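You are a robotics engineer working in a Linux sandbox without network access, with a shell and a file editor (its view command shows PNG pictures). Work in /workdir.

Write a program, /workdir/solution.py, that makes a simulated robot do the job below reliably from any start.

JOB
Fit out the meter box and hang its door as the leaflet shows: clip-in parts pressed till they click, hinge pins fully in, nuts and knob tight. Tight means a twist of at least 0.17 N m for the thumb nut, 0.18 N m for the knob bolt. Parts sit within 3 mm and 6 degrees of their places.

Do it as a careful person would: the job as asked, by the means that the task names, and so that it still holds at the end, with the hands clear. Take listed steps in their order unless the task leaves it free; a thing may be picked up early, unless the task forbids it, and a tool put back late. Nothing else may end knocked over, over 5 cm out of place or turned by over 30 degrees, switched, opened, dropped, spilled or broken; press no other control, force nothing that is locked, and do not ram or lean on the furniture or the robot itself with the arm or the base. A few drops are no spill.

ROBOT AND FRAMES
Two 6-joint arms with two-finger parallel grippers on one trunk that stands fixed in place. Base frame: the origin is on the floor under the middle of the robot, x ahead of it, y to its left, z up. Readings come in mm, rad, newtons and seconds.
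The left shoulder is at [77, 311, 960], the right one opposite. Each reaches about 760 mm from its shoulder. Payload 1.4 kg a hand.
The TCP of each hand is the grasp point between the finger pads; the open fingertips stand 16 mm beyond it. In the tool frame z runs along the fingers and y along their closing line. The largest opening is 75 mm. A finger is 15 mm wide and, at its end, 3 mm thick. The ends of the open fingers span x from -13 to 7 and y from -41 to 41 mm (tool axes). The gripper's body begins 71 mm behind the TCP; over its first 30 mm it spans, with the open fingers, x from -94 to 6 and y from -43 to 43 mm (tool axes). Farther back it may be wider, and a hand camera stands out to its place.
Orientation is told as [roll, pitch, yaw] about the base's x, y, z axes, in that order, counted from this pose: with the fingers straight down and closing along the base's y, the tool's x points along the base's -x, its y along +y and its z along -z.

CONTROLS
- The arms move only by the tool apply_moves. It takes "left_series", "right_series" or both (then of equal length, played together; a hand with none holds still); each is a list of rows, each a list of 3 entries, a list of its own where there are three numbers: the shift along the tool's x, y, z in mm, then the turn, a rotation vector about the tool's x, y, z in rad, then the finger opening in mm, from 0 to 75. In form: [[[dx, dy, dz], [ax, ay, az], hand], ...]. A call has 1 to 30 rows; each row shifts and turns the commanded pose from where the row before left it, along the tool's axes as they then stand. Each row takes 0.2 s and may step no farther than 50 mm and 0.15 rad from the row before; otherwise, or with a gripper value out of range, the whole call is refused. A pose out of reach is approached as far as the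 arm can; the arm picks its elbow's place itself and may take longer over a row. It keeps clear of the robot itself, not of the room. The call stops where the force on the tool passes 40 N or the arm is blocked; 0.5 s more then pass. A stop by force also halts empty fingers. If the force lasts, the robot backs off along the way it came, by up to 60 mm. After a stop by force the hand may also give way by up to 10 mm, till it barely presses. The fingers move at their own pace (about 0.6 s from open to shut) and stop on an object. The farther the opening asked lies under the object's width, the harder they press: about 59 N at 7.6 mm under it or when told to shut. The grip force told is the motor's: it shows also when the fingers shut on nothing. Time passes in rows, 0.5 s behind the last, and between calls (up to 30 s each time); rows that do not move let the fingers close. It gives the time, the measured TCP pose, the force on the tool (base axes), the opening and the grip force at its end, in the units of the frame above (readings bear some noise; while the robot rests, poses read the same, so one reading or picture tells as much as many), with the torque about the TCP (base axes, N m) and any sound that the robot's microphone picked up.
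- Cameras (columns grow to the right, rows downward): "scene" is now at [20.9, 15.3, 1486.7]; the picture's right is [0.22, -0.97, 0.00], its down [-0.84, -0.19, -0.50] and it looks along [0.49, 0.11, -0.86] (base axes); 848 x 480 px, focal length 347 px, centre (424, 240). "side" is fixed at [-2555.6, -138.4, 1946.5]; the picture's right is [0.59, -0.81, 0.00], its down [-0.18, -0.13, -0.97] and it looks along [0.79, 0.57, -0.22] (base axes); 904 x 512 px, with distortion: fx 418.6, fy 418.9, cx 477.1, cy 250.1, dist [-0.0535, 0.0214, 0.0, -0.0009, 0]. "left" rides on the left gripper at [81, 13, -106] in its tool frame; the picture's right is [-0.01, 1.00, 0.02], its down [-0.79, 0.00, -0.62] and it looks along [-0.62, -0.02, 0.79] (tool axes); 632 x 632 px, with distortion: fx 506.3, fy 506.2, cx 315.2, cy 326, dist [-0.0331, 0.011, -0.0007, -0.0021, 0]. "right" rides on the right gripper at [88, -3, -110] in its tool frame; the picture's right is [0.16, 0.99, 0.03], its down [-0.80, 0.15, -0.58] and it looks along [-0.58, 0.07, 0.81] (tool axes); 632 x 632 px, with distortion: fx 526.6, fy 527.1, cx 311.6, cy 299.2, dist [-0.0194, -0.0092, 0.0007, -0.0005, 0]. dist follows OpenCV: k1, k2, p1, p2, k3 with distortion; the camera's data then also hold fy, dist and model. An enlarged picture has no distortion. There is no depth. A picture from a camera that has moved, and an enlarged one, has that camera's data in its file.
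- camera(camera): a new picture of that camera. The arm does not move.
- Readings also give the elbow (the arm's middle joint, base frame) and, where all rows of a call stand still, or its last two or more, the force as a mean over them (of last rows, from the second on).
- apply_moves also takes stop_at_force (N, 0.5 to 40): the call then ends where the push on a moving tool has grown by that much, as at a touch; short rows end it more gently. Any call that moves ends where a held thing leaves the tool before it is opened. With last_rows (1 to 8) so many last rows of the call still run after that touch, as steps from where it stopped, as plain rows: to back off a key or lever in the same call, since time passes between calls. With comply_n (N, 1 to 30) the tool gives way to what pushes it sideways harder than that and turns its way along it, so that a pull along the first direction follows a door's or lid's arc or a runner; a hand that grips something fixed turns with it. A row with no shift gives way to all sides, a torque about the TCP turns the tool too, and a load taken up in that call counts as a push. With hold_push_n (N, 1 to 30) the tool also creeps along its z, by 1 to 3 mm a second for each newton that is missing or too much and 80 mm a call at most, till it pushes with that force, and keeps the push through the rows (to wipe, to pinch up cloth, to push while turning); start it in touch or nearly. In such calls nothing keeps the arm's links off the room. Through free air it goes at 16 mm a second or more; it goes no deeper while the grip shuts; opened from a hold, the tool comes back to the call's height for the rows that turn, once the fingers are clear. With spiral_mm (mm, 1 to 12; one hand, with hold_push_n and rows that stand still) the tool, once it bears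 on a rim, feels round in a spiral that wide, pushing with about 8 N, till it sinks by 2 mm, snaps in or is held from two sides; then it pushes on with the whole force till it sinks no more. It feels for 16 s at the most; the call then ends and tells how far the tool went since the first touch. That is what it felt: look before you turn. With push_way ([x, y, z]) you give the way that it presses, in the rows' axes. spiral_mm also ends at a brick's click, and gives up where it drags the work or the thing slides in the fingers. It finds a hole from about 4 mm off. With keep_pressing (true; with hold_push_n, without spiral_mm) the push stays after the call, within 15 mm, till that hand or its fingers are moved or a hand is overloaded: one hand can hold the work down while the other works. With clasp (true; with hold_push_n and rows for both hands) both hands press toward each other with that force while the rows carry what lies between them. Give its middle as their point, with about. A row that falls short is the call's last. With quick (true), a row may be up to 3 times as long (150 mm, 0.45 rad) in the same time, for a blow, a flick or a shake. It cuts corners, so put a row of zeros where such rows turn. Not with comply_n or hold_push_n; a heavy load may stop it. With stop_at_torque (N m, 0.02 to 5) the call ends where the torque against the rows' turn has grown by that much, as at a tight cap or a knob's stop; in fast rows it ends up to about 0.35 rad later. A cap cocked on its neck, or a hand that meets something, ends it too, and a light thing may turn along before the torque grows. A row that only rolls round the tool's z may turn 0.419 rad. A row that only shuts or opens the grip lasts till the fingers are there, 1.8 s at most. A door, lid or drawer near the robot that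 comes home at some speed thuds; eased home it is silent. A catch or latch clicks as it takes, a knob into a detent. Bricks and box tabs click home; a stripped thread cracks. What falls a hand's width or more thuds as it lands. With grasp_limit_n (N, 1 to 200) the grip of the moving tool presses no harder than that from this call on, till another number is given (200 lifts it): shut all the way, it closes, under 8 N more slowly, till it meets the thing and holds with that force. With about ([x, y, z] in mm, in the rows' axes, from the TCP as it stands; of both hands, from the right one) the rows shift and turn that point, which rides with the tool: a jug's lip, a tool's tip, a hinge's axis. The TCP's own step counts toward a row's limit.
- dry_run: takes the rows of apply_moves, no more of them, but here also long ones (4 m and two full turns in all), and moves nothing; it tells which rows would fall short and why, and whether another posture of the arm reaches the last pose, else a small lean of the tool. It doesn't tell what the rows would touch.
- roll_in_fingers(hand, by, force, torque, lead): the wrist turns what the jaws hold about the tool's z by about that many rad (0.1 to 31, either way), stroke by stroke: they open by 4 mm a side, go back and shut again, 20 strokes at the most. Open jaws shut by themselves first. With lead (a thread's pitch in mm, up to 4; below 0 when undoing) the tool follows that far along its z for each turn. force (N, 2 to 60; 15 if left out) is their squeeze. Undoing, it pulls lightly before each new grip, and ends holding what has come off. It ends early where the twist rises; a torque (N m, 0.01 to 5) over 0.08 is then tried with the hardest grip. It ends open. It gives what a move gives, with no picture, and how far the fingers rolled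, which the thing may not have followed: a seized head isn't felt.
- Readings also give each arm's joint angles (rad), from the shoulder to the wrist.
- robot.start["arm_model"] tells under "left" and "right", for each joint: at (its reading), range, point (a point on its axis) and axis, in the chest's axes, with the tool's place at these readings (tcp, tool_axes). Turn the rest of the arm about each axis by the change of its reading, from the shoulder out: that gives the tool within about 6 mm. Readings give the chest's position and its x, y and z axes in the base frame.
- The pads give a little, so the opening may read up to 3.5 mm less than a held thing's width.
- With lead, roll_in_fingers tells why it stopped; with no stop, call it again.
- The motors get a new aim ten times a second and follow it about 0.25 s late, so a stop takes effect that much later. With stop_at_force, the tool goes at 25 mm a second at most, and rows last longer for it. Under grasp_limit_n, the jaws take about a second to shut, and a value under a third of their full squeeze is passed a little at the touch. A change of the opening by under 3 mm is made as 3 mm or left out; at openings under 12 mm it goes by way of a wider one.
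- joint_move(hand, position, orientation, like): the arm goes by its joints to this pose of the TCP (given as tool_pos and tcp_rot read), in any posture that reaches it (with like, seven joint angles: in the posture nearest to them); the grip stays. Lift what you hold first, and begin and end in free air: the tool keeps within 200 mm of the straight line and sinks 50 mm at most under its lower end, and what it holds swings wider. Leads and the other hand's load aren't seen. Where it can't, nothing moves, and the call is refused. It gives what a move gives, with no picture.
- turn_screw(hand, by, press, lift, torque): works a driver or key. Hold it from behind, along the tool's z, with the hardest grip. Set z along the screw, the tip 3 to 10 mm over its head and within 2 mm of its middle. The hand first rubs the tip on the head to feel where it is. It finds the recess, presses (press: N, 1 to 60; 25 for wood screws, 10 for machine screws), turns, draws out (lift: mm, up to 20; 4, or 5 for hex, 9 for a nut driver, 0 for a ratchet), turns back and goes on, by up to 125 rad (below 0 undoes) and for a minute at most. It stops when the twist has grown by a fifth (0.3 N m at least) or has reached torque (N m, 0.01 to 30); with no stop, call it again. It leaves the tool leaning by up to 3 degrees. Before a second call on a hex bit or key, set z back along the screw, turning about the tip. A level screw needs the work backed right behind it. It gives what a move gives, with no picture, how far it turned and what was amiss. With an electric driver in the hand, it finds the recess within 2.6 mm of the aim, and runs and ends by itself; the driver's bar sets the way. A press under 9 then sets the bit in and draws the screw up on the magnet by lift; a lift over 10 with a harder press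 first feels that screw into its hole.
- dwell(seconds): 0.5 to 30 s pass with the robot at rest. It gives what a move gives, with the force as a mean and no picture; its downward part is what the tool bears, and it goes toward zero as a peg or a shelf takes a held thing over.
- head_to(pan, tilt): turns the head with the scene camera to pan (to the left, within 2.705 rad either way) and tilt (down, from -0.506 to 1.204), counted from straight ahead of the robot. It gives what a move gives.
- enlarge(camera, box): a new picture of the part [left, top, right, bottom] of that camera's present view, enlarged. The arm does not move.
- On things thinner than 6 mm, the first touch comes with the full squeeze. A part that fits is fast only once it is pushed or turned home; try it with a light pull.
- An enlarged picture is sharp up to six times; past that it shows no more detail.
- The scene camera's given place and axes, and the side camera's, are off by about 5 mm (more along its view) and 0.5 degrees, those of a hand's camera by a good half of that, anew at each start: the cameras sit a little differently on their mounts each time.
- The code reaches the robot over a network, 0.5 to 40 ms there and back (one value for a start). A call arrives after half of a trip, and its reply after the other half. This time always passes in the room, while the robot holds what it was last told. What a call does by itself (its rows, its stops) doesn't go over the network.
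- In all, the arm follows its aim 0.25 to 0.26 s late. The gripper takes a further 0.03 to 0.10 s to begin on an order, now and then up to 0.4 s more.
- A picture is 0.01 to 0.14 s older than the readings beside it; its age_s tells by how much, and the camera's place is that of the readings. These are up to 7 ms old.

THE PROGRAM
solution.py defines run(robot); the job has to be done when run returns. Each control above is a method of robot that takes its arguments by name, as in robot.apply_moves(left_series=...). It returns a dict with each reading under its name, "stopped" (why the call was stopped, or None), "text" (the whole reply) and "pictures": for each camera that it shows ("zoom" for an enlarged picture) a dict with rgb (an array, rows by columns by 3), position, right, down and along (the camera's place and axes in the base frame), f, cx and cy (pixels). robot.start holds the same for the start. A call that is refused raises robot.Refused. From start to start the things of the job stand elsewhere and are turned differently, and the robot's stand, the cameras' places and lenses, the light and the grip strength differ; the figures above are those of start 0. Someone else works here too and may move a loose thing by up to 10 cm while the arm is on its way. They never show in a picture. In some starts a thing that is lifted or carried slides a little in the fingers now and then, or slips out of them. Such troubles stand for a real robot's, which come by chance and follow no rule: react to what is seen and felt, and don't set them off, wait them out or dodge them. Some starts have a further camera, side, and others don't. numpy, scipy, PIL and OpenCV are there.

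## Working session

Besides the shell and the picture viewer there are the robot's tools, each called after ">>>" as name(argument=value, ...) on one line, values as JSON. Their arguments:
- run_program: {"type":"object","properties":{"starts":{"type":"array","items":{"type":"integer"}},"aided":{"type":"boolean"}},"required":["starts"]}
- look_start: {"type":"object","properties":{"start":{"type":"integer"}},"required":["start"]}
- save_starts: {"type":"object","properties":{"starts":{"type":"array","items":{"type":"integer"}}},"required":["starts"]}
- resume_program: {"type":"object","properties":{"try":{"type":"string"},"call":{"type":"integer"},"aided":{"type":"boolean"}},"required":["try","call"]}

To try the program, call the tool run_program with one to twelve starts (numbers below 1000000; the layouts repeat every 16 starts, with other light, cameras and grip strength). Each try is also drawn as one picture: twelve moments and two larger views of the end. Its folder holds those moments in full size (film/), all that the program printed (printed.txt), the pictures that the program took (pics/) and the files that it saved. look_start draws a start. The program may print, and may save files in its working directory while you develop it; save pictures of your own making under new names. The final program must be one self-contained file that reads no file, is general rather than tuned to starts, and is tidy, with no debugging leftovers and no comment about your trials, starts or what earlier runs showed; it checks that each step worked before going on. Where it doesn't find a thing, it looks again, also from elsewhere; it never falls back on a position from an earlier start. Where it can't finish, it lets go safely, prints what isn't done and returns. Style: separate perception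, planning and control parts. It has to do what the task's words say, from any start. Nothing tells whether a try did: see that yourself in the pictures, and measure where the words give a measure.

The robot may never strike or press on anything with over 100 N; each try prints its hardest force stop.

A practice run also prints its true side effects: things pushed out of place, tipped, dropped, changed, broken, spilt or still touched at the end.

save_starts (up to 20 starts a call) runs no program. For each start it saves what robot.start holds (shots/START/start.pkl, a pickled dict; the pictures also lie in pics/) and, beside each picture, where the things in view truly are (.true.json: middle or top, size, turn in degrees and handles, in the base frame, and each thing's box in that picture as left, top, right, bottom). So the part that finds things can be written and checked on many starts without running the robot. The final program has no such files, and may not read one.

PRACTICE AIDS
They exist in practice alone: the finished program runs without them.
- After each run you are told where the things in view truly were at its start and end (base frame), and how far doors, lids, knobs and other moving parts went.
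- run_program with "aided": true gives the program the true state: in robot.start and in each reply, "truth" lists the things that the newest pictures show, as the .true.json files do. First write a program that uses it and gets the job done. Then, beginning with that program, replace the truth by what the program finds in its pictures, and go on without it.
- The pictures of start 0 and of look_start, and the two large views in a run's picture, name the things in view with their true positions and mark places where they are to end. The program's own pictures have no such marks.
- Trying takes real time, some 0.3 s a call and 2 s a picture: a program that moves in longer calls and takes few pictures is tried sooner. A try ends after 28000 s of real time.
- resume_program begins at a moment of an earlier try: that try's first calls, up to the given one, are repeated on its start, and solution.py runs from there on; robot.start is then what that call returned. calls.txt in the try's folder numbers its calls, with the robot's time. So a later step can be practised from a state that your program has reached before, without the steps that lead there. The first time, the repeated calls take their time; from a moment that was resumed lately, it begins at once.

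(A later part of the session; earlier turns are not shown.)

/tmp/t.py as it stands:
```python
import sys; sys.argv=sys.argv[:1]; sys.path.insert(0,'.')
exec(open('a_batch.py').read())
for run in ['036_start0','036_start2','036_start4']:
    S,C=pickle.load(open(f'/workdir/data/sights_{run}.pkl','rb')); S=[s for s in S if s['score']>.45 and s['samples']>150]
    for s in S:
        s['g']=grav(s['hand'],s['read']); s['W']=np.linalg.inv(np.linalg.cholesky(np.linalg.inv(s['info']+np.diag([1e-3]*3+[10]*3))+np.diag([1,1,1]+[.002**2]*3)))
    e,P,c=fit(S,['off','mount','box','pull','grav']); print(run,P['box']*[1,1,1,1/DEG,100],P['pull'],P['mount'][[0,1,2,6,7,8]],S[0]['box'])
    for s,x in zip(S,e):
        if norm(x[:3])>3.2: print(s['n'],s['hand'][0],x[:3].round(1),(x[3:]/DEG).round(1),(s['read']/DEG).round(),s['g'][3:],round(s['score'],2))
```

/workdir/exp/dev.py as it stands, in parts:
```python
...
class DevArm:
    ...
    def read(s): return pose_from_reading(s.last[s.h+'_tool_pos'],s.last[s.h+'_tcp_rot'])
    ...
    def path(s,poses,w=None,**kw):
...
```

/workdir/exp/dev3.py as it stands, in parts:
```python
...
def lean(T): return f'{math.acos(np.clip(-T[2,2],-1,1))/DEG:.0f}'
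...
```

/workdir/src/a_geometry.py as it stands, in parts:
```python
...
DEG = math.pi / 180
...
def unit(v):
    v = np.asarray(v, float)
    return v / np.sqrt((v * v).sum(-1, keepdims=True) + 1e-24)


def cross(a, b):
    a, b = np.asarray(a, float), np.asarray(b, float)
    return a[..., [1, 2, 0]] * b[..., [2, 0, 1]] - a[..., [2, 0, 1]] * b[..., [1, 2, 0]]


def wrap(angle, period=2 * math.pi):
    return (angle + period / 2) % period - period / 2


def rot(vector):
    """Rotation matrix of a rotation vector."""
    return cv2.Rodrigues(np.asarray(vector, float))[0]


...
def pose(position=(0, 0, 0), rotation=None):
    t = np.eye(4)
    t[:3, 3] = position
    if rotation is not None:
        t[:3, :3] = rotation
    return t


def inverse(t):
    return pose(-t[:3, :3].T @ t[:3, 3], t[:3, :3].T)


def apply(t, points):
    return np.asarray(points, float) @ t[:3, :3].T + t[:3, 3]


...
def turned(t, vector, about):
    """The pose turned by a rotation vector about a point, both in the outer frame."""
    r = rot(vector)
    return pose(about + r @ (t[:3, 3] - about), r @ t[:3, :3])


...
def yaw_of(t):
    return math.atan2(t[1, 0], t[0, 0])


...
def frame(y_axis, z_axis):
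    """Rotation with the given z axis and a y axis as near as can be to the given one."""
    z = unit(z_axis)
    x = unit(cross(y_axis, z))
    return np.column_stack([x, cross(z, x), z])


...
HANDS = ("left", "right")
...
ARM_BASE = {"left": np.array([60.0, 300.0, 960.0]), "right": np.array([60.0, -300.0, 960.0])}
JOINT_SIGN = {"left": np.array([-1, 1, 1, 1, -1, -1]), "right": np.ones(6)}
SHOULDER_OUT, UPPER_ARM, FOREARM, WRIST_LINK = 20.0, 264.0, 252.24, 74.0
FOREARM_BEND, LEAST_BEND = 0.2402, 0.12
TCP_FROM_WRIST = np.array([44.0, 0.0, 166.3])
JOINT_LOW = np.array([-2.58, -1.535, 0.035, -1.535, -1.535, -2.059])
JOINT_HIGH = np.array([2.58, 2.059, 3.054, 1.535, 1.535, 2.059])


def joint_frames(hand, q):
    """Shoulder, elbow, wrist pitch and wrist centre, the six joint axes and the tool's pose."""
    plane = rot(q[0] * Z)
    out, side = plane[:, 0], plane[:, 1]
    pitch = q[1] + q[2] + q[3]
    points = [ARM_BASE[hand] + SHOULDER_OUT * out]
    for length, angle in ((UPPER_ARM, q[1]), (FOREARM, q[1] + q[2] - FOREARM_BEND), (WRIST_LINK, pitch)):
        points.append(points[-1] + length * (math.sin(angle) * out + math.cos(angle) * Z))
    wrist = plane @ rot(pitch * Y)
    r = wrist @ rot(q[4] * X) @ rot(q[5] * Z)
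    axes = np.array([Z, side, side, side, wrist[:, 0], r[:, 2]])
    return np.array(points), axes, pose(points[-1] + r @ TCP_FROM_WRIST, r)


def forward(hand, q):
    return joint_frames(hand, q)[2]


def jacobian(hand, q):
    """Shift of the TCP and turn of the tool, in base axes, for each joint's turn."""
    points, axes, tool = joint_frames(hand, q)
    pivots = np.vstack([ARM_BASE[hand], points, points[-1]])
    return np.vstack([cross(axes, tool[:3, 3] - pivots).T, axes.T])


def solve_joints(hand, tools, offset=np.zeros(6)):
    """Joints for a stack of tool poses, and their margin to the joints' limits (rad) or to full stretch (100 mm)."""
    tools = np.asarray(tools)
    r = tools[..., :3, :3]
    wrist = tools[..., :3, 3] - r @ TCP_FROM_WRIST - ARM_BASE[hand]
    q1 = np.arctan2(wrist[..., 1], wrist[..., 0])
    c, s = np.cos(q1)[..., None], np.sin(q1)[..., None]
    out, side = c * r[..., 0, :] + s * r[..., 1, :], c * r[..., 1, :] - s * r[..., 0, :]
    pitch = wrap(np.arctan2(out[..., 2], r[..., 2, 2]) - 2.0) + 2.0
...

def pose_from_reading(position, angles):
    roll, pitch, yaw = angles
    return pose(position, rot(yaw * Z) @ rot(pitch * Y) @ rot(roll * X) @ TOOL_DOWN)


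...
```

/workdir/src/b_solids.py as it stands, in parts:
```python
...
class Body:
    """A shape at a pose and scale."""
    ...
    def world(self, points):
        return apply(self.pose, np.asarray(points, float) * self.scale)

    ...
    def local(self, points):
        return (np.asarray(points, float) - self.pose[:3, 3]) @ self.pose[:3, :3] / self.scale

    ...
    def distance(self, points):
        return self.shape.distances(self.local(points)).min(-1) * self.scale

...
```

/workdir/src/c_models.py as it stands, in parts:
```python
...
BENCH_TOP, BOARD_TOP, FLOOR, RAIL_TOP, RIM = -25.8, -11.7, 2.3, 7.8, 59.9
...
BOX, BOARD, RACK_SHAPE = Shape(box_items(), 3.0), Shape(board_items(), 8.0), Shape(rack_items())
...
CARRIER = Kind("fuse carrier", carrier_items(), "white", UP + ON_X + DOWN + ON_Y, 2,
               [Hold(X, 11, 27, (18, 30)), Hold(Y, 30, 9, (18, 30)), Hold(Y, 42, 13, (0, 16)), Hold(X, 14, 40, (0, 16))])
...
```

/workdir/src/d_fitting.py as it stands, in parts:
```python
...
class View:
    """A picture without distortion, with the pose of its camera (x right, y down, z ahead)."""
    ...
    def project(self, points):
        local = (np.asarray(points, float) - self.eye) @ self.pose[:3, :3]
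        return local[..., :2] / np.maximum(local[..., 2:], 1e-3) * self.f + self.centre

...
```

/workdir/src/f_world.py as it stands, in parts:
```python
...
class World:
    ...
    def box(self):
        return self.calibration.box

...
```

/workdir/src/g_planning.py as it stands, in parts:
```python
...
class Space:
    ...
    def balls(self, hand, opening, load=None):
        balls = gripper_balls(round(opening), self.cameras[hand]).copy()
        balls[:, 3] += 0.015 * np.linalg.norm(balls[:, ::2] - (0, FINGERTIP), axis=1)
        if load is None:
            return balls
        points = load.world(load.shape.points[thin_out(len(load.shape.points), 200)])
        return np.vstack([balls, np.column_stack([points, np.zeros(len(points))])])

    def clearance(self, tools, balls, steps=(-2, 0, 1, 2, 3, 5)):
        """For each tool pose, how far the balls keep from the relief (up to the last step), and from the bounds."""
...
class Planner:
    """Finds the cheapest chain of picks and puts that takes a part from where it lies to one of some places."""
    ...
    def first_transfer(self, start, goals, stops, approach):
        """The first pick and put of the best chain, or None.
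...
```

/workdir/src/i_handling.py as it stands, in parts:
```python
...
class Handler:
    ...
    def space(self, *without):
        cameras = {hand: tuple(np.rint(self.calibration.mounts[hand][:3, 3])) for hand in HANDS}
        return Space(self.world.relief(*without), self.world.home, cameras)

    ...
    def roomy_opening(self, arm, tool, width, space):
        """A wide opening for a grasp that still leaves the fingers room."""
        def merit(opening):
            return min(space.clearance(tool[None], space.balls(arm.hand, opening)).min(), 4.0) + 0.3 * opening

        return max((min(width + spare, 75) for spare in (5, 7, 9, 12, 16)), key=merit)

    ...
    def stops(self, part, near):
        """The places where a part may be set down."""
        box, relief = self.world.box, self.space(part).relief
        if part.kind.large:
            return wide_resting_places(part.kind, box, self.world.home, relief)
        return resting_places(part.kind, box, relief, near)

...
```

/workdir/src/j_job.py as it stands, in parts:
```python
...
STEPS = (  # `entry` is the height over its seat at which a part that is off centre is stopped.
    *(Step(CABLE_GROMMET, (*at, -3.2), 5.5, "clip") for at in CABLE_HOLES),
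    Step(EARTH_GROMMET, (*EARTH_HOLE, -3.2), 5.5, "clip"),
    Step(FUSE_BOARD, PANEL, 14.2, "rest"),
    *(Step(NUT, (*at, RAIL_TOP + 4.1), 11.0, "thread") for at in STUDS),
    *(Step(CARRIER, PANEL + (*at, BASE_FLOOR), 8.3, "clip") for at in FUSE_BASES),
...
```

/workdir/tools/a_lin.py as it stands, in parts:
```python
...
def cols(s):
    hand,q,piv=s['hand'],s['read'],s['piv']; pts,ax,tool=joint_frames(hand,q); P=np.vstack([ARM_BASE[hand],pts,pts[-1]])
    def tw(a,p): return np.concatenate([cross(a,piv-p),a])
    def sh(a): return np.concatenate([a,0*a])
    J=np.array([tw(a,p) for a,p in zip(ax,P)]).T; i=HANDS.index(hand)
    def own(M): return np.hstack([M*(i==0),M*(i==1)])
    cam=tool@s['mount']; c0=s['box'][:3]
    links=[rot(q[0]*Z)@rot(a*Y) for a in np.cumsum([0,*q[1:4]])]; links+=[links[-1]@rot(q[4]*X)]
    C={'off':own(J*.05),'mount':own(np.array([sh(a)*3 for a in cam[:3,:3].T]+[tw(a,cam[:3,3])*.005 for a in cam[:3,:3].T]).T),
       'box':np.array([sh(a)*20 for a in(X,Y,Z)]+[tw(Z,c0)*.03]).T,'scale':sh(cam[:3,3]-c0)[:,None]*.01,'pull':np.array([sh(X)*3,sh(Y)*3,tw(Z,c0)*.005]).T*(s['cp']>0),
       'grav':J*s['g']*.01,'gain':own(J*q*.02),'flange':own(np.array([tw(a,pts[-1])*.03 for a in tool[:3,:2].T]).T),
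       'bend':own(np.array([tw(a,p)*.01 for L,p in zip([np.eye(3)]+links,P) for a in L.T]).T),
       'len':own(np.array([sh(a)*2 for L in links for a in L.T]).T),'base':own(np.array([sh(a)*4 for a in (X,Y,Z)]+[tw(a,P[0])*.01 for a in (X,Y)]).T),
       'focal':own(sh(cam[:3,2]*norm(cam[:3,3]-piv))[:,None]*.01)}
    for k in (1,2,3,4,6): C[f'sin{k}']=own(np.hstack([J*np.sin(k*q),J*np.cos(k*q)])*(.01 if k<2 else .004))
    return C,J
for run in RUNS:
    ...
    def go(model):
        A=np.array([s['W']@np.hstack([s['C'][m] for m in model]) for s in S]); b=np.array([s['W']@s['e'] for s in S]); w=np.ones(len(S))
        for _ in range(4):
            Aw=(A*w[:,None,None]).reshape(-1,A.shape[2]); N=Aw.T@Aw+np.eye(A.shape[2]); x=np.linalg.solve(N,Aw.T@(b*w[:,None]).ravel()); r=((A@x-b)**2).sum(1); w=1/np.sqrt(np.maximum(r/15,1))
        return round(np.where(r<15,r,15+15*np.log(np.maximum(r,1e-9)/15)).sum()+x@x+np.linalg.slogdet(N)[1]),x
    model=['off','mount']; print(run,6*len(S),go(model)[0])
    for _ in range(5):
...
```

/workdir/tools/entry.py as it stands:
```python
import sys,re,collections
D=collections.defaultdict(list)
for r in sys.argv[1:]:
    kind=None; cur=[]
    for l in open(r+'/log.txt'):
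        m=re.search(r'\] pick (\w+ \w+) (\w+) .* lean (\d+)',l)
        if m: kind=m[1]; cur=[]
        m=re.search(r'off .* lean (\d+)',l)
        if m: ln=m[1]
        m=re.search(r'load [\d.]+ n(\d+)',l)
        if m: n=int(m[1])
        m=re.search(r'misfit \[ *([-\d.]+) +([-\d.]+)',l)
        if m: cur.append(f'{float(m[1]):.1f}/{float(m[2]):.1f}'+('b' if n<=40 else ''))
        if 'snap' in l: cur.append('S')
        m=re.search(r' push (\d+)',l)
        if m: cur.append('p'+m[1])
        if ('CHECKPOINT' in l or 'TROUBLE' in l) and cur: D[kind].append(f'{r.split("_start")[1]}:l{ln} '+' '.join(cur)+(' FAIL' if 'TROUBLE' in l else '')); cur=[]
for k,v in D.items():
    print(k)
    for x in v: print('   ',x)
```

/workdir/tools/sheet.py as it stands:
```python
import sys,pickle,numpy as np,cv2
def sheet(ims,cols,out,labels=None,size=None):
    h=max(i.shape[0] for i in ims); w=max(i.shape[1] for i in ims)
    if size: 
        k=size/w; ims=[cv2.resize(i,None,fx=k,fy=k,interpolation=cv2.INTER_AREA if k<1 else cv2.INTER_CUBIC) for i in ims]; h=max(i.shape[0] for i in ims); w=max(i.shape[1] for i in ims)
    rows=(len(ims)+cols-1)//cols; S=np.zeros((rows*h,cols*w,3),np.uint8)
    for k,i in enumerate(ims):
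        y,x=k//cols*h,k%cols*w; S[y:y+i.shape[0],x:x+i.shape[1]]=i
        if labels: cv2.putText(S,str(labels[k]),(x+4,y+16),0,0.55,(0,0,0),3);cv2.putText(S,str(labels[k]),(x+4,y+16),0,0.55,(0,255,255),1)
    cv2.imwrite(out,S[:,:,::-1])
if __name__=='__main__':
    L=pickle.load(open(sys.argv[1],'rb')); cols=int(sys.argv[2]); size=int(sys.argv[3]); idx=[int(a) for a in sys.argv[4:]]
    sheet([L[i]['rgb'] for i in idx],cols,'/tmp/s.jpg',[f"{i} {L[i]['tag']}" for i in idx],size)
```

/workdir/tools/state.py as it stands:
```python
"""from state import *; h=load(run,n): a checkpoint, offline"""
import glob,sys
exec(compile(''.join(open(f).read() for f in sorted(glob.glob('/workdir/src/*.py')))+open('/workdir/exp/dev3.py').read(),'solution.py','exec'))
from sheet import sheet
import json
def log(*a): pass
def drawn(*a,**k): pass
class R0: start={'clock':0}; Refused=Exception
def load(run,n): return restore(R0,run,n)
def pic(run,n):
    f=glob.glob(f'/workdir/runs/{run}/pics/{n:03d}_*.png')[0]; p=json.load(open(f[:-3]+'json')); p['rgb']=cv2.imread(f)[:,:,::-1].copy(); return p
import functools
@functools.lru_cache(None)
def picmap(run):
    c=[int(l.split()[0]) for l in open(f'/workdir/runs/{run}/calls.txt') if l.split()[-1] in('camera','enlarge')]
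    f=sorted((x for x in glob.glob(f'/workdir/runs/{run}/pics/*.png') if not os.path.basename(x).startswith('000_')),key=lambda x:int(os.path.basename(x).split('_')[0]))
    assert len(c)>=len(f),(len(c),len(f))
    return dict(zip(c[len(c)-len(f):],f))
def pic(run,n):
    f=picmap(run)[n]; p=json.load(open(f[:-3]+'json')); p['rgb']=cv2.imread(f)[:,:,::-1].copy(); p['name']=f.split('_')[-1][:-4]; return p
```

```bash
cd /workdir/tools && python3 - <<'E'
s=open('a_lin.py').read()
s=s[:s.index("    model=['off','mount']")]+'''    print(run,6*len(S))
    for model in (['base','grav'],['base','grav','len'],['base','grav','sin1','sin2','sin3'],['base','grav','sin2'],['base','grav','sin3'],['base','grav','gain'],['base','grav','len','sin2','sin4'],['base','grav','len','sin2','sin4','bend']):
        c,x=go(model+['off','mount']); print('  ',c,model[2:],(x[:10].reshape(2,5)*[4,4,4,.57,.57]).round(1).tolist(),(-x[10:16]*.57).round(2))
'''
open('/tmp/t.py','w').write("import sys; sys.path.insert(0,'.')\n"+s)
E
export OMP_NUM_THREADS=1; python3 /tmp/t.py 036_start0 036_start2 036_start4
```

```text
036_start0 672
   1172 [] [[-1.8, 0.0, 2.2, -0.1, 0.6], [-2.9, -1.2, 5.6, -0.0, 0.9]] [-0.    0.04  0.02  0.46  0.94  0.45]
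   1181 ['len'] [[-2.9, 0.5, 1.4, -0.1, 0.6], [-2.4, -2.4, 4.5, 0.0, 1.0]] [-0.    0.03  0.04  0.41  0.93  0.45]
   1138 ['sin1', 'sin2', 'sin3'] [[-1.6, -0.0, 0.7, -0.1, 0.6], [-1.8, -1.4, 3.9, 0.2, 0.9]] [-0.   -0.02  0.08  0.52  0.42  0.36]
   1144 ['sin2'] [[-1.7, 0.2, 1.0, -0.1, 0.6], [-1.9, -1.9, 4.3, 0.1, 0.9]] [-0.    0.    0.05  0.53  0.48  0.45]
   1128 ['sin3'] [[-1.8, 0.1, 1.2, -0.1, 0.6], [-2.0, -1.3, 4.6, 0.1, 0.9]] [-0.   -0.01  0.08  0.38  0.52  0.4 ]
   1217 ['gain'] [[-1.9, 0.1, 1.3, -0.1, 0.7], [-2.4, -1.2, 4.1, 0.1, 0.8]] [-0.   -0.02  0.02  0.59  0.97  0.47]
   1123 ['len', 'sin2', 'sin4'] [[-2.6, 0.1, 0.9, -0.0, 0.5], [-2.4, -4.8, 3.2, 0.3, 1.0]] [-0.    0.02  0.04  0.6   0.65  0.34]
   1140 ['len', 'sin2', 'sin4', 'bend'] [[-2.6, 0.1, 0.9, 0.0, 0.2], [-2.3, -4.9, 3.6, 0.2, 0.5]] [-0.    0.02  0.02  0.6   0.57  0.34]
036_start2 552
   722 [] [[-3.5, -0.4, 4.0, -0.2, 0.7], [0.3, -1.5, 2.3, 0.3, 0.2]] [-0.    0.04  0.12  0.39  0.64  0.11]
   687 ['len'] [[-5.2, 1.2, 3.2, -0.2, 0.7], [-1.0, -2.8, 1.7, 0.3, 0.2]] [-0.    0.03  0.02  0.44  0.54  0.06]
   729 ['sin1', 'sin2', 'sin3'] [[-3.0, -0.4, 4.0, -0.2, 0.7], [-0.0, -2.0, 1.6, 0.2, 0.3]] [-0.   -0.02  0.06  0.4  -0.05  0.22]
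   711 ['sin2'] [[-3.1, -0.6, 3.9, -0.2, 0.7], [0.1, -1.8, 1.8, 0.2, 0.3]] [-0.    0.    0.09  0.36  0.18  0.05]
   710 ['sin3'] [[-2.9, -0.7, 4.0, -0.2, 0.7], [0.0, -1.8, 1.6, 0.3, 0.3]] [-0.    0.    0.12  0.32  0.33  0.12]
   732 ['gain'] [[-3.7, -0.1, 4.4, -0.2, 0.7], [-0.1, -1.9, 1.8, 0.2, 0.3]] [-0.   -0.01  0.04  0.46 -0.1   0.13]
   731 ['len', 'sin2', 'sin4'] [[-4.0, 0.8, 2.2, -0.2, 0.6], [-0.7, -2.8, 0.6, 0.3, 0.3]] [-0.   -0.01  0.05  0.6   0.17  0.02]
   748 ['len', 'sin2', 'sin4', 'bend'] [[-4.2, 1.1, 2.2, -0.1, 0.3], [-0.2, -2.5, 0.9, 0.2, 0.2]] [-0.   -0.02  0.09  0.53  0.18  0.05]
036_start4 582
   914 [] [[-0.4, 0.5, 0.3, 0.2, 0.7], [-2.4, 0.4, 3.6, -0.1, 0.5]] [-0.    0.03  0.09  0.43  0.88  0.66]
   871 ['len'] [[-3.4, 1.4, 1.4, 0.2, 0.4], [-4.3, 0.0, 3.6, 0.0, 0.4]] [-0.    0.01  0.04  0.44  0.69  0.52]
   871 ['sin1', 'sin2', 'sin3'] [[-0.1, 0.3, 1.4, 0.3, 0.8], [-1.5, 0.2, 4.1, 0.0, 0.3]] [-0.    0.07  0.14  0.01  0.1   0.69]
   871 ['sin2'] [[0.3, 0.3, 1.5, 0.2, 0.7], [-1.6, 0.1, 3.9, 0.0, 0.3]] [-0.    0.1   0.02  0.32  0.42  0.57]
   884 ['sin3'] [[0.1, 0.2, 0.9, 0.2, 0.8], [-1.3, 0.2, 3.4, -0.0, 0.3]] [-0.    0.08  0.07  0.31  0.71  0.63]
   849 ['gain'] [[-0.1, 0.3, 1.7, 0.2, 0.8], [-1.8, 0.4, 4.7, 0.1, 0.2]] [-0.    0.11  0.08  0.09 -0.27  0.8 ]
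   869 ['len', 'sin2', 'sin4'] [[-1.9, 0.8, 0.7, 0.2, 0.6], [-4.0, -0.5, 2.7, 0.1, 0.1]] [-0.    0.07  0.16  0.27  0.33  0.48]
   884 ['len', 'sin2', 'sin4', 'bend'] [[-2.0, 0.8, 0.7, 0.1, 0.3], [-2.5, 0.1, 2.3, 0.1, -0.0]] [-0.    0.04  0.19  0.25  0.16  0.45]
```

```bash
cd /workdir/tools && python3 - <<'E'
s=open('a_lin.py').read()
s=s.replace("    return C,J","""    for k in (.1,.3,.6): C[f'tanh{k}']=J*np.tanh(s['g']/k)*.01
    C['gravown']=own(J*s['g']*[0,.002,.002,.005,.005,0])
    C['tilt']=np.array([tw(X,c0),tw(Y,c0)]).T*.01
    C['shift']=own(np.array([sh(a)*4 for a in (X,Y,Z)]).T)
    C['lens']=np.array([sh(a)*2 for L in links for a in L.T]).T
    C['bends']=np.array([tw(a,p)*.01 for L,p in zip(links,P[1:]) for a in L.T]).T
    return C,J""")
s=s[:s.index("    model=['off','mount']")]+'''    print(run,6*len(S))
    for model in (['grav','base'],['tanh0.1','base'],['tanh0.3','base'],['tanh0.6','base'],['gravown','grav','base'],['tilt','grav','box'],['tilt','grav','box','shift'],['grav','box','shift'],['lens','grav','base'],['bends','grav','base']):
        c,x=go(model+['off','mount']); print('  ',c,model,(-x[:S[0]['C'][model[0]].shape[1]]).round(1))
'''
open('/tmp/t.py','w').write("import sys; sys.path.insert(0,'.')\n"+s)
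E
export OMP_NUM_THREADS=1; python3 /tmp/t.py 036_start0 036_start2 036_start4
```

```text
036_start0 672
   1172 ['grav', 'base'] [-0.   0.1  0.   0.8  1.7  0.8]
   1221 ['tanh0.1', 'base'] [-0.   0.1 -0.   0.3  0.4  1.2]
   1205 ['tanh0.3', 'base'] [-0.   0.1 -0.   0.4  0.7  1.7]
   1198 ['tanh0.6', 'base'] [-0.   0.1 -0.   0.7  1.1  1.2]
   1174 ['gravown', 'grav', 'base'] [-0.   0.1 -0.2 -0.1  0.9 -0.  -0.  -0.1  0.2  0.5 -0.2 -0. ]
   1206 ['tilt', 'grav', 'box'] [ 0.2 -1.1]
   1202 ['tilt', 'grav', 'box', 'shift'] [ 0.1 -1.1]
   1363 ['grav', 'box', 'shift'] [-0.   0.1 -0.1  1.2  0.7  0.8]
   1177 ['lens', 'grav', 'base'] [-1.4 -0.1 -0.6  0.1 -0.1  0.3 -0.4 -0.1  0.2  0.  -0.1  0.1  0.  -0.1  0.2]
   1163 ['bends', 'grav', 'base'] [ 0.4  0.  -0.1 -0.3 -0.   0.  -0.3  0.4  0.2  0.  -0.7  0.1  0.  -0.  -0.1]
036_start2 552
   722 ['grav', 'base'] [-0.   0.1  0.2  0.7  1.1  0.2]
   731 ['tanh0.1', 'base'] [-0.   0.1  0.   0.5  0.3  0.4]
   722 ['tanh0.3', 'base'] [-0.   0.1  0.   0.7  0.5  0.5]
   738 ['tanh0.6', 'base'] [-0.   0.1  0.   0.7  0.8  0.3]
   725 ['gravown', 'grav', 'base'] [-0.   0.1  0.1  0.6  0.2 -0.  -0.  -0.1 -0.1 -0.3  0.3 -0. ]
   763 ['tilt', 'grav', 'box'] [ 0.3 -1.1]
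   767 ['tilt', 'grav', 'box', 'shift'] [ 0.3 -1.1]
   932 ['grav', 'box', 'shift'] [-0.   0.1  0.1  0.7  0.4  0.4]
   683 ['lens', 'grav', 'base'] [-1.   0.1 -0.6  0.   0.1 -0.3 -0.2  0.1 -0.5  0.2  0.1  0.1  0.2  0.  -0.4]
   720 ['bends', 'grav', 'base'] [-0.1  0.   0.   0.2 -0.1 -0.2  0.2  0.5  0.  -0.  -2.4 -0.3 -0.   0.1 -0.1]
036_start4 582
   914 ['grav', 'base'] [-0.   0.   0.2  0.7  1.5  1.2]
   947 ['tanh0.1', 'base'] [-0.   0.1  0.   0.4  0.3  1. ]
   919 ['tanh0.3', 'base'] [-0.   0.1  0.   0.5  0.6  1.8]
   917 ['tanh0.6', 'base'] [-0.   0.1  0.   0.7  1.1  1.6]
   901 ['gravown', 'grav', 'base'] [-0.  -0.  -0.   0.1  2.1 -0.  -0.   0.   0.1  0.2 -1.4 -0. ]
   954 ['tilt', 'grav', 'box'] [-0.  -0.6]
   950 ['tilt', 'grav', 'box', 'shift'] [-0.1 -0.6]
   978 ['grav', 'box', 'shift'] [-0.   0.1  0.1  0.8  0.6  1.2]
   866 ['lens', 'grav', 'base'] [-0.8  0.1 -0.6  0.1  0.1  0.3  0.3  0.1 -0.8  0.2  0.1  0.1  0.2 -0.4 -0.2]
   861 ['bends', 'grav', 'base'] [ 0.   0.  -0.3 -0.5  0.  -0.  -0.3 -0.   0.2 -0.1 -1.5  0.8 -0.1  0.2 -0.1]
```

```bash
cd /workdir
cd tools; python3 - <<'E'
from state import *
h=load('036_start2',786); w=h.world
part=[p for p in w.parts if p.kind is CARRIER and not p.fitted][0]; box=w.box; st=STEPS[8]
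print(box.local(part.body.middle), w.home.local(part.body.middle))
pl=Planner(part.kind,box.scale,h.space(part),h.offsets); t=pl.first_transfer(part.body.pose,box.pose@[pose(np.multiply(st.seat,box.scale))],h.stops(part,part.body.middle),26*Z)
tool=part.body.pose@t.grasp.tool; print(t.grasp.hand,t.grasp.width,t.final,lean(tool),tool[:3,3],tool[:3,2],solve_joints('right',tool)[0]/DEG)
arm=h.arms['right']; op=h.roomy_opening(arm,tool,t.grasp.width,h.space(part)); sp=h.space(part); B=sp.balls('right',op); print(op,sp.clearance(tool[None],B))
P=apply(tool,B[:,:3]); 
for p in w.parts:
    if p.body and p is not part and p.body.distance(P).min()<30: d=p.body.distance(P)-B[:,3]; print(p.kind.name,d.min(),B[d.argmin()])
print('wall',(w.home.local(P)[:,0]+B[:,3]).max(), 'tip',apply(tool,(0,0,16.5)),box.world((0,0,BOARD_TOP)))
ims=[pic('036_start2',n)['rgb'] for n in (788,819)]+[cv2.imread('/workdir/runs/036_start2/dbg/0848_survey.jpg')[:,-632:,::-1]]
sheet([cv2.copyMakeBorder(i,0,max(632-i.shape[0],0),0,0,0)[:632] for i in ims],3,'/tmp/s.jpg',None)
E
```

```text
[454.29 -52.59  -4.73] [ 454.42 -142.08   -4.73]
right 28.796543064714665 False 15 [ 444.53 -327.87  774.29] [-0.22 -0.13 -0.97] [  1.82  58.59  69.03  65.69   6.95 -27.16]
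35.79654306471467 [[  3.   143.13]]
main switch 2.9874745156125213 [ 6.   22.93  2.5   0.23]
terminal cover 4.591370106972199 [-23.9   24.11  -4.5    0.48]
wall 496.8708560668155 tip [ 440.82 -329.99  758.35] [460.75 104.38 753.59]
```

View /tmp/s.jpg

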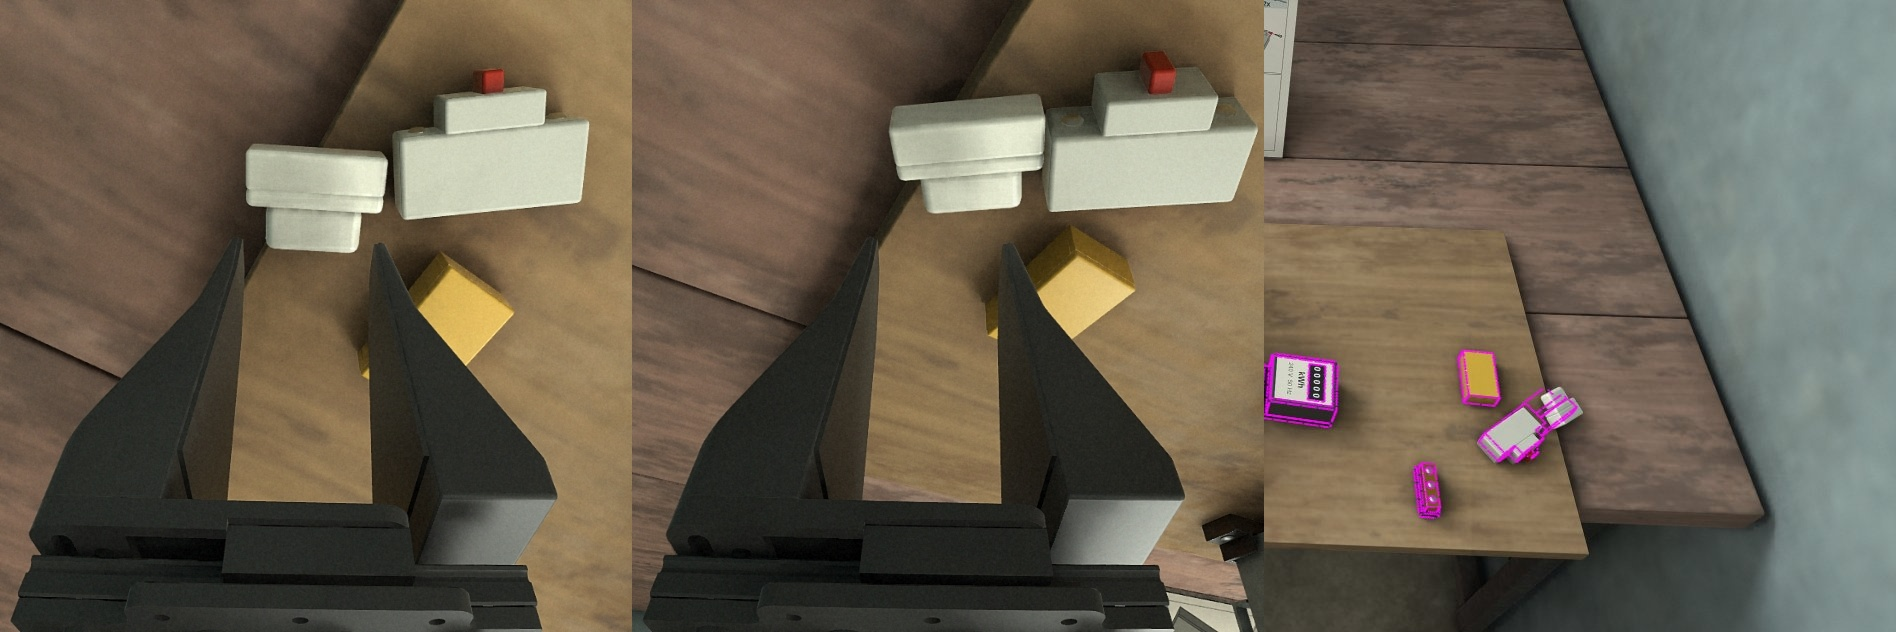

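```bash
cd /workdir/tools && python3 - <<'E'
from state import *
J=pickle.load(open('/workdir/data/jigs2.pkl','rb')); ims=[]
for n in range(16):
    T,s,C=J[n]; b=Body(BOX,T,s); ax=T[:3,0]
    wy=[T[1,3]+(640*s-(x-T[0,3])*ax[0])/ax[1] for x in (0,250)]
    print(n,T[:2,3].round(),round(yaw_of(T)/DEG),round(s,3),np.round(wy),end=' | ' if n%2==0 else '\n')
    if wy[1]>-470:
        L=pickle.load(open(f'/workdir/data/scene{n}.pkl','rb')); p=L[0]['pictures']['scene'] if 'pictures' in L[0] else L[0]
        try: v=View(p)
        except Exception as e: print(L[0].keys()); break
        im=v.rgb.copy()
        for x,c in((575,(0,255,0)),(640,(255,0,255))): cv2.polylines(im,[v.project(b.world([(x,-231,BENCH_TOP),(x,400,BENCH_TOP)])).astype(np.int32)],0,c)
        cv2.polylines(im,[v.project(b.world([(640,-700,-T[2,3]/s),(640,-200,-T[2,3]/s)])).astype(np.int32)],0,(255,255,0))
        ims.append(im[:,368:])
sheet(ims[:8],4,'/tmp/s.jpg',None)
E
```

```text
0 [566.  74.] -89 0.944 [-537. -534.] | 1 [613. -86.] -97 0.94 [-612. -645.]
2 [558. 104.] -87 0.962 [-537. -526.] | 3 [652. 124.] -94 0.944 [-435. -453.]
4 [635. -27.] -91 0.98 [-648. -651.] | 5 [618. 113.] -85 0.988 [-579. -556.]
6 [658.  48.] -90 0.929 [-551. -549.] | 7 [589. -13.] -94 0.929 [-570. -586.]
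8 [593. 127.] -91 0.984 [-488. -494.] | 9 [561. 141.] -89 0.94 [-469. -465.]
10 [664.  82.] -86 0.925 [-562. -543.] | 11 [580. 171.] -83 0.947 [-509. -479.]
12 [603. 183.] -85 0.929 [-461. -441.] | 13 [642. 145.] -92 0.955 [-447. -454.]
14 [664. -32.] -93 0.992 [-636. -648.] | 15 [606.  67.] -91 0.999 [-561. -566.]
```

View /tmp/s.jpg

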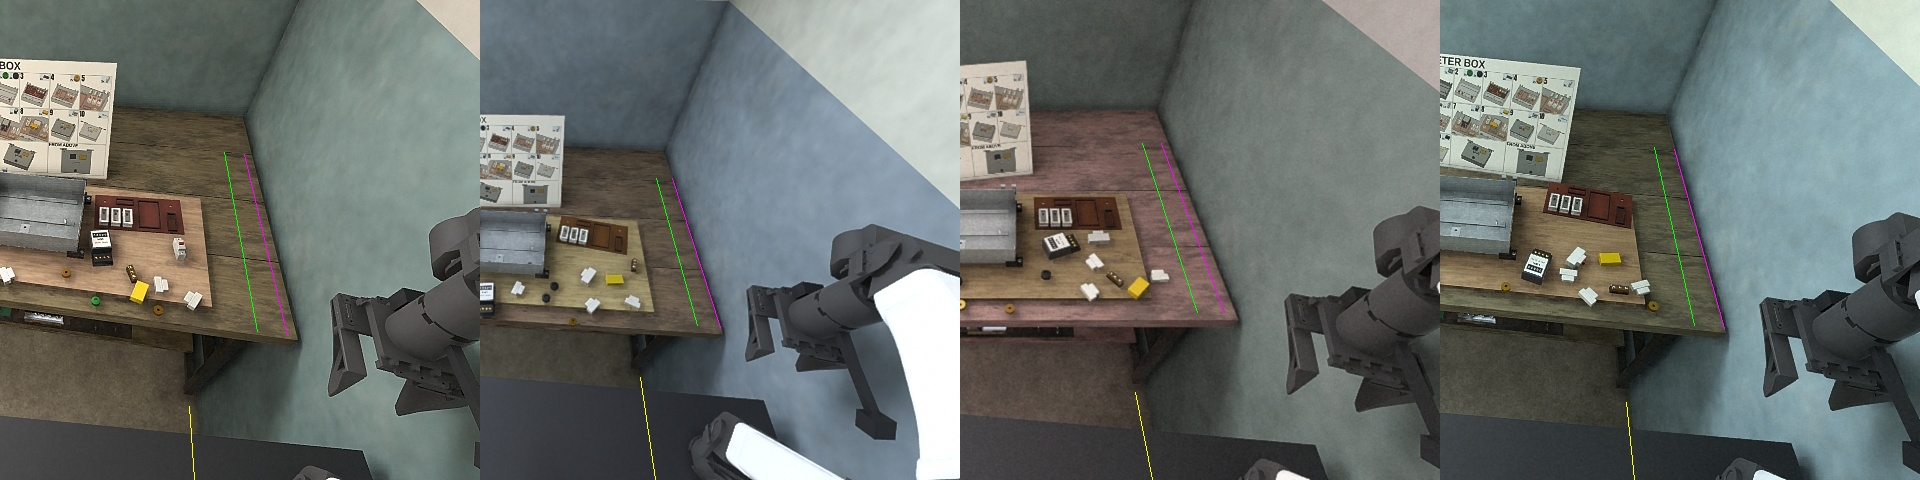

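```bash
cd /workdir && cat tools/ed.py && python3 - <<'E'
import sys; sys.path.insert(0,'tools')
from ed import *
f='src/a_geometry.py'
s=open(f).read()
a=s.index('JOINT_SIGN'); b=s.index('def pose_from_reading')
s=s[:a]+'''SHOULDER_OUT, UPPER_ARM, FOREARM, WRIST_LINK = 20.0, 264.0, 252.24, 74.0
FOREARM_BEND, LEAST_BEND = 0.2402, 0.12
TCP_FROM_WRIST = np.array([44.0, 0.0, 166.3])
JOINT_LOW = np.array([-2.58, -1.535, 0.035, -1.535, -1.535, -2.059])
JOINT_HIGH = np.array([2.58, 2.059, 3.054, 1.535, 1.535, 2.059])


class Chain:
    """An arm's links on a base; `offset` is how far its joints truly stand beyond their readings."""

    def __init__(self, base, offset=np.zeros(6)):
        self.base, self.offset = base, offset

    def frames(self, q):
        """A point on each joint's axis, these axes, and the tool's pose."""
        plane = rot(q[0] * Z)
        out, side = plane[:, 0], plane[:, 1]
        pitch = q[1] + q[2] + q[3]
        points = [0 * Z, SHOULDER_OUT * out]
        for length, angle in ((UPPER_ARM, q[1]), (FOREARM, q[1] + q[2] - FOREARM_BEND), (WRIST_LINK, pitch), (0, 0)):
            points.append(points[-1] + length * (math.sin(angle) * out + math.cos(angle) * Z))
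        wrist = plane @ rot(pitch * Y)
        r = wrist @ rot(q[4] * X) @ rot(q[5] * Z)
        axes = np.array([Z, side, side, side, wrist[:, 0], r[:, 2]]) @ self.base[:3, :3].T
        return apply(self.base, points), axes, self.base @ pose(points[-1] + r @ TCP_FROM_WRIST, r)

    def forward(self, q):
        return self.frames(q)[2]

    def torques(self, q, force, at):
        """The joints' torques that exert a force at a point, which is given in the tool's frame."""
        points, axes, tool = self.frames(q)
        return cross(axes, apply(tool, at) - points) @ force

    def solve(self, tools):
        """Joints for a stack of tool poses, and their margin to the joints' limits (rad) or to full stretch (100 mm)."""
        tools = inverse(self.base) @ np.asarray(tools)
        r = tools[..., :3, :3]
        wrist = tools[..., :3, 3] - r @ TCP_FROM_WRIST
        q1 = np.arctan2(wrist[..., 1], wrist[..., 0])
        c, s = np.cos(q1)[..., None], np.sin(q1)[..., None]
        out, side = c * r[..., 0, :] + s * r[..., 1, :], c * r[..., 1, :] - s * r[..., 0, :]
        pitch = wrap(np.arctan2(out[..., 2], r[..., 2, 2]) - 2.0) + 2.0
        q5 = -np.arcsin(np.clip(side[..., 2], -1, 1))
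        q6 = np.arctan2(side[..., 0], side[..., 1])
        far = np.hypot(wrist[..., 0], wrist[..., 1]) - SHOULDER_OUT - WRIST_LINK * np.sin(pitch)
        high = wrist[..., 2] - WRIST_LINK * np.cos(pitch)
        cosine = (far ** 2 + high ** 2 - UPPER_ARM ** 2 - FOREARM ** 2) / (2 * UPPER_ARM * FOREARM)
        bend = np.arccos(np.clip(cosine, -1, 1))
        q2 = np.arctan2(far, high) - np.arctan2(FOREARM * np.sin(bend), UPPER_ARM + FOREARM * np.cos(bend))
        q3 = bend + FOREARM_BEND
        q = np.stack([q1, q2, q3, pitch - q2 - q3, q5, q6], -1)
        slack = (UPPER_ARM + FOREARM) * math.cos((LEAST_BEND + max(self.offset[2], 0)) / 2) - np.hypot(far, high)
        low, high = JOINT_LOW + np.maximum(self.offset, 0), JOINT_HIGH + np.minimum(self.offset, 0)
        return q, np.minimum(np.minimum(q - low, high - q).min(-1), slack / 100)

    def outward(self, point):
        return unit((point - self.base[:3, 3]) * [1, 1, 0])

    def reach_for(self, tool):
        """Joints for a tool pose, leaning the tool outward about its TCP if it is out of reach."""
        side, leans = cross(self.outward(tool[:3, 3]), Z), np.arange(0, 0.7, 0.02)
        joints, margins = self.solve([turned(tool, lean * side, tool[:3, 3]) for lean in leans])
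        return np.clip(joints[np.argmax(np.minimum(margins, 0.1) - 0.05 * leans)], JOINT_LOW + 0.05, JOINT_HIGH - 0.05)


AS_READ = {hand: Chain(pose(ARM_BASE[hand])) for hand in HANDS}


'''+s[b:]
open(f,'w').write(s)
E
grep -n "JOINT_SIGN\|solve_joints\|forward(\|jacobian\|reachable_near\|offsets\|ARM_BASE\|PARKED" src/[b-j]*.py | wc -l; cat tools/d_plan.py | head -50; grep -ln "solve_joints\|forward(" tools/*.py
```

```text
def sub(f,a,b,n=1):
    f='/workdir/'+f; s=open(f).read(); assert a in s,(f,a); open(f,'w').write(s.replace(a,b,n))
def cut(f,a,b,new):
    """replace from the start of a up to (not including) b"""
    f='/workdir/'+f; s=open(f).read(); i=s.index(a); j=s.index(b,i+1) if b else len(s); open(f,'w').write(s[:i]+new+s[j:])
49
from calib import *
import time
J=pickle.load(open('/workdir/data/jigs2.pkl','rb')); Fd=pickle.load(open('/workdir/data/found.pkl','rb'))
K={k.name:k for k,_ in KIT}
cams={h:(85,0,-110) for h in HANDS}; offs={h:np.zeros(6) for h in HANDS}
for n in [int(a) for a in sys.argv[1:]] or range(16):
    T,s,_=J[n]; home=Body(BOX,T,s); M=pose(-T[:3,1]*np.clip(T[0,3]-WORKING_DISTANCE,0,LONGEST_PULL)); T=M@T; box=Body(BOX,T,s); jig=[Body(x,T,s) for x in(BOX,BOARD,RACK_SHAPE)]
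    parts=[Part(K[k],Body(K[k].shape,M@p,s)) for k,p in Fd[n] if k!='knob bolt']+[Part(k,Body(k.shape,box.place(p),s)) for k,p in zip((KNOB,PIN,PIN),[KNOB_IN_RACK]+PINS_IN_RACK)]; o=f'{n:2d} x{T[0,3]:4.0f} y{T[1,3]:4.0f}'; t0=time.time()
    jig0=[b.at(home.pose) for b in jig]
    for p in parts: p.body=p.body.at(inverse(M)@p.body.pose)
    class H: world=type('W',(),dict(box=home,parts=parts))
    for p in Handler.strays(H):
        rel=bench_relief(home,jig0+[q.body for q in parts if q is not p]); P=Planner(p.kind,s,Space(rel,home,cams),offs); o+=' '+p.kind.name.split()[-1][:2]+':'
        for i in range(5):
            pl=resting_places(p.kind,home,rel,p.body.middle); t=P.first_transfer(p.body.pose,[x for x in pl if x[2,2]>.9],pl,HOVER*Z)
            if not t: o+='X'; break
            lean=lambda pl:math.acos(-(pl@t.grasp.tool)[2,2].clip(-1,1))/DEG
            o+=f'{t.grasp.hand[0].upper()}{lean(p.body.pose):.0f}>{lean(t.place):.0f}'; p.body=p.body.at(t.place)
            if t.final: break
    o+=' |'
    for p in parts: p.body=p.body.at(M@p.body.pose)
    for st in STEPS:
        kind=st.kind; seat=box.place(pose(st.seat,st.turn))
        p=min((p for p in parts if p.kind is kind and not p.fitted),key=lambda p:norm(p.body.middle-seat[:3,3])); goals=[seat]; o+=' '+kind.name.split()[-1][:2]+':'
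        rel=bench_relief(home,jig+[q.body for q in parts if q is not p]); sp=Space(rel,home,cams); P=Planner(kind,s,sp,offs)
        for i in range(5):
            t=P.first_transfer(p.body.pose,goals,wide_resting_places(kind,box,home,rel) if kind.large else resting_places(kind,box,rel,p.body.middle),(st.entry*s+18)*seat[:3,2])
            if not t: o+='X'; break
            lean=lambda pl:math.acos(-(pl@t.grasp.tool)[2,2].clip(-1,1))/DEG
            o+=f'{t.grasp.hand[0].upper()}{lean(p.body.pose):.0f}>{lean(t.place):.0f}'; p.body=p.body.at(t.place)
            if t.final: break
        p.body=p.body.at(seat); p.fitted=True
        if st.fastening=='thread':
            r=turning_stroke(kind,s,seat,sp,offs); o+=f'({r[0][0]}{len(r[1])*7.5-7.5:.0f}@{math.acos(-r[1][0][2,2].clip(-1,1))/DEG:.0f})' if r else '(X)'
    print(o,f'{time.time()-t0:.0f}s',flush=True)
tools/a_batch.py
tools/a_cal.py
tools/a_err2.py
tools/a_err3.py
tools/a_fric.py
tools/a_reach.py
tools/a_sights.py
tools/c_grip.py
tools/c_parts.py
tools/c_rack.py
```

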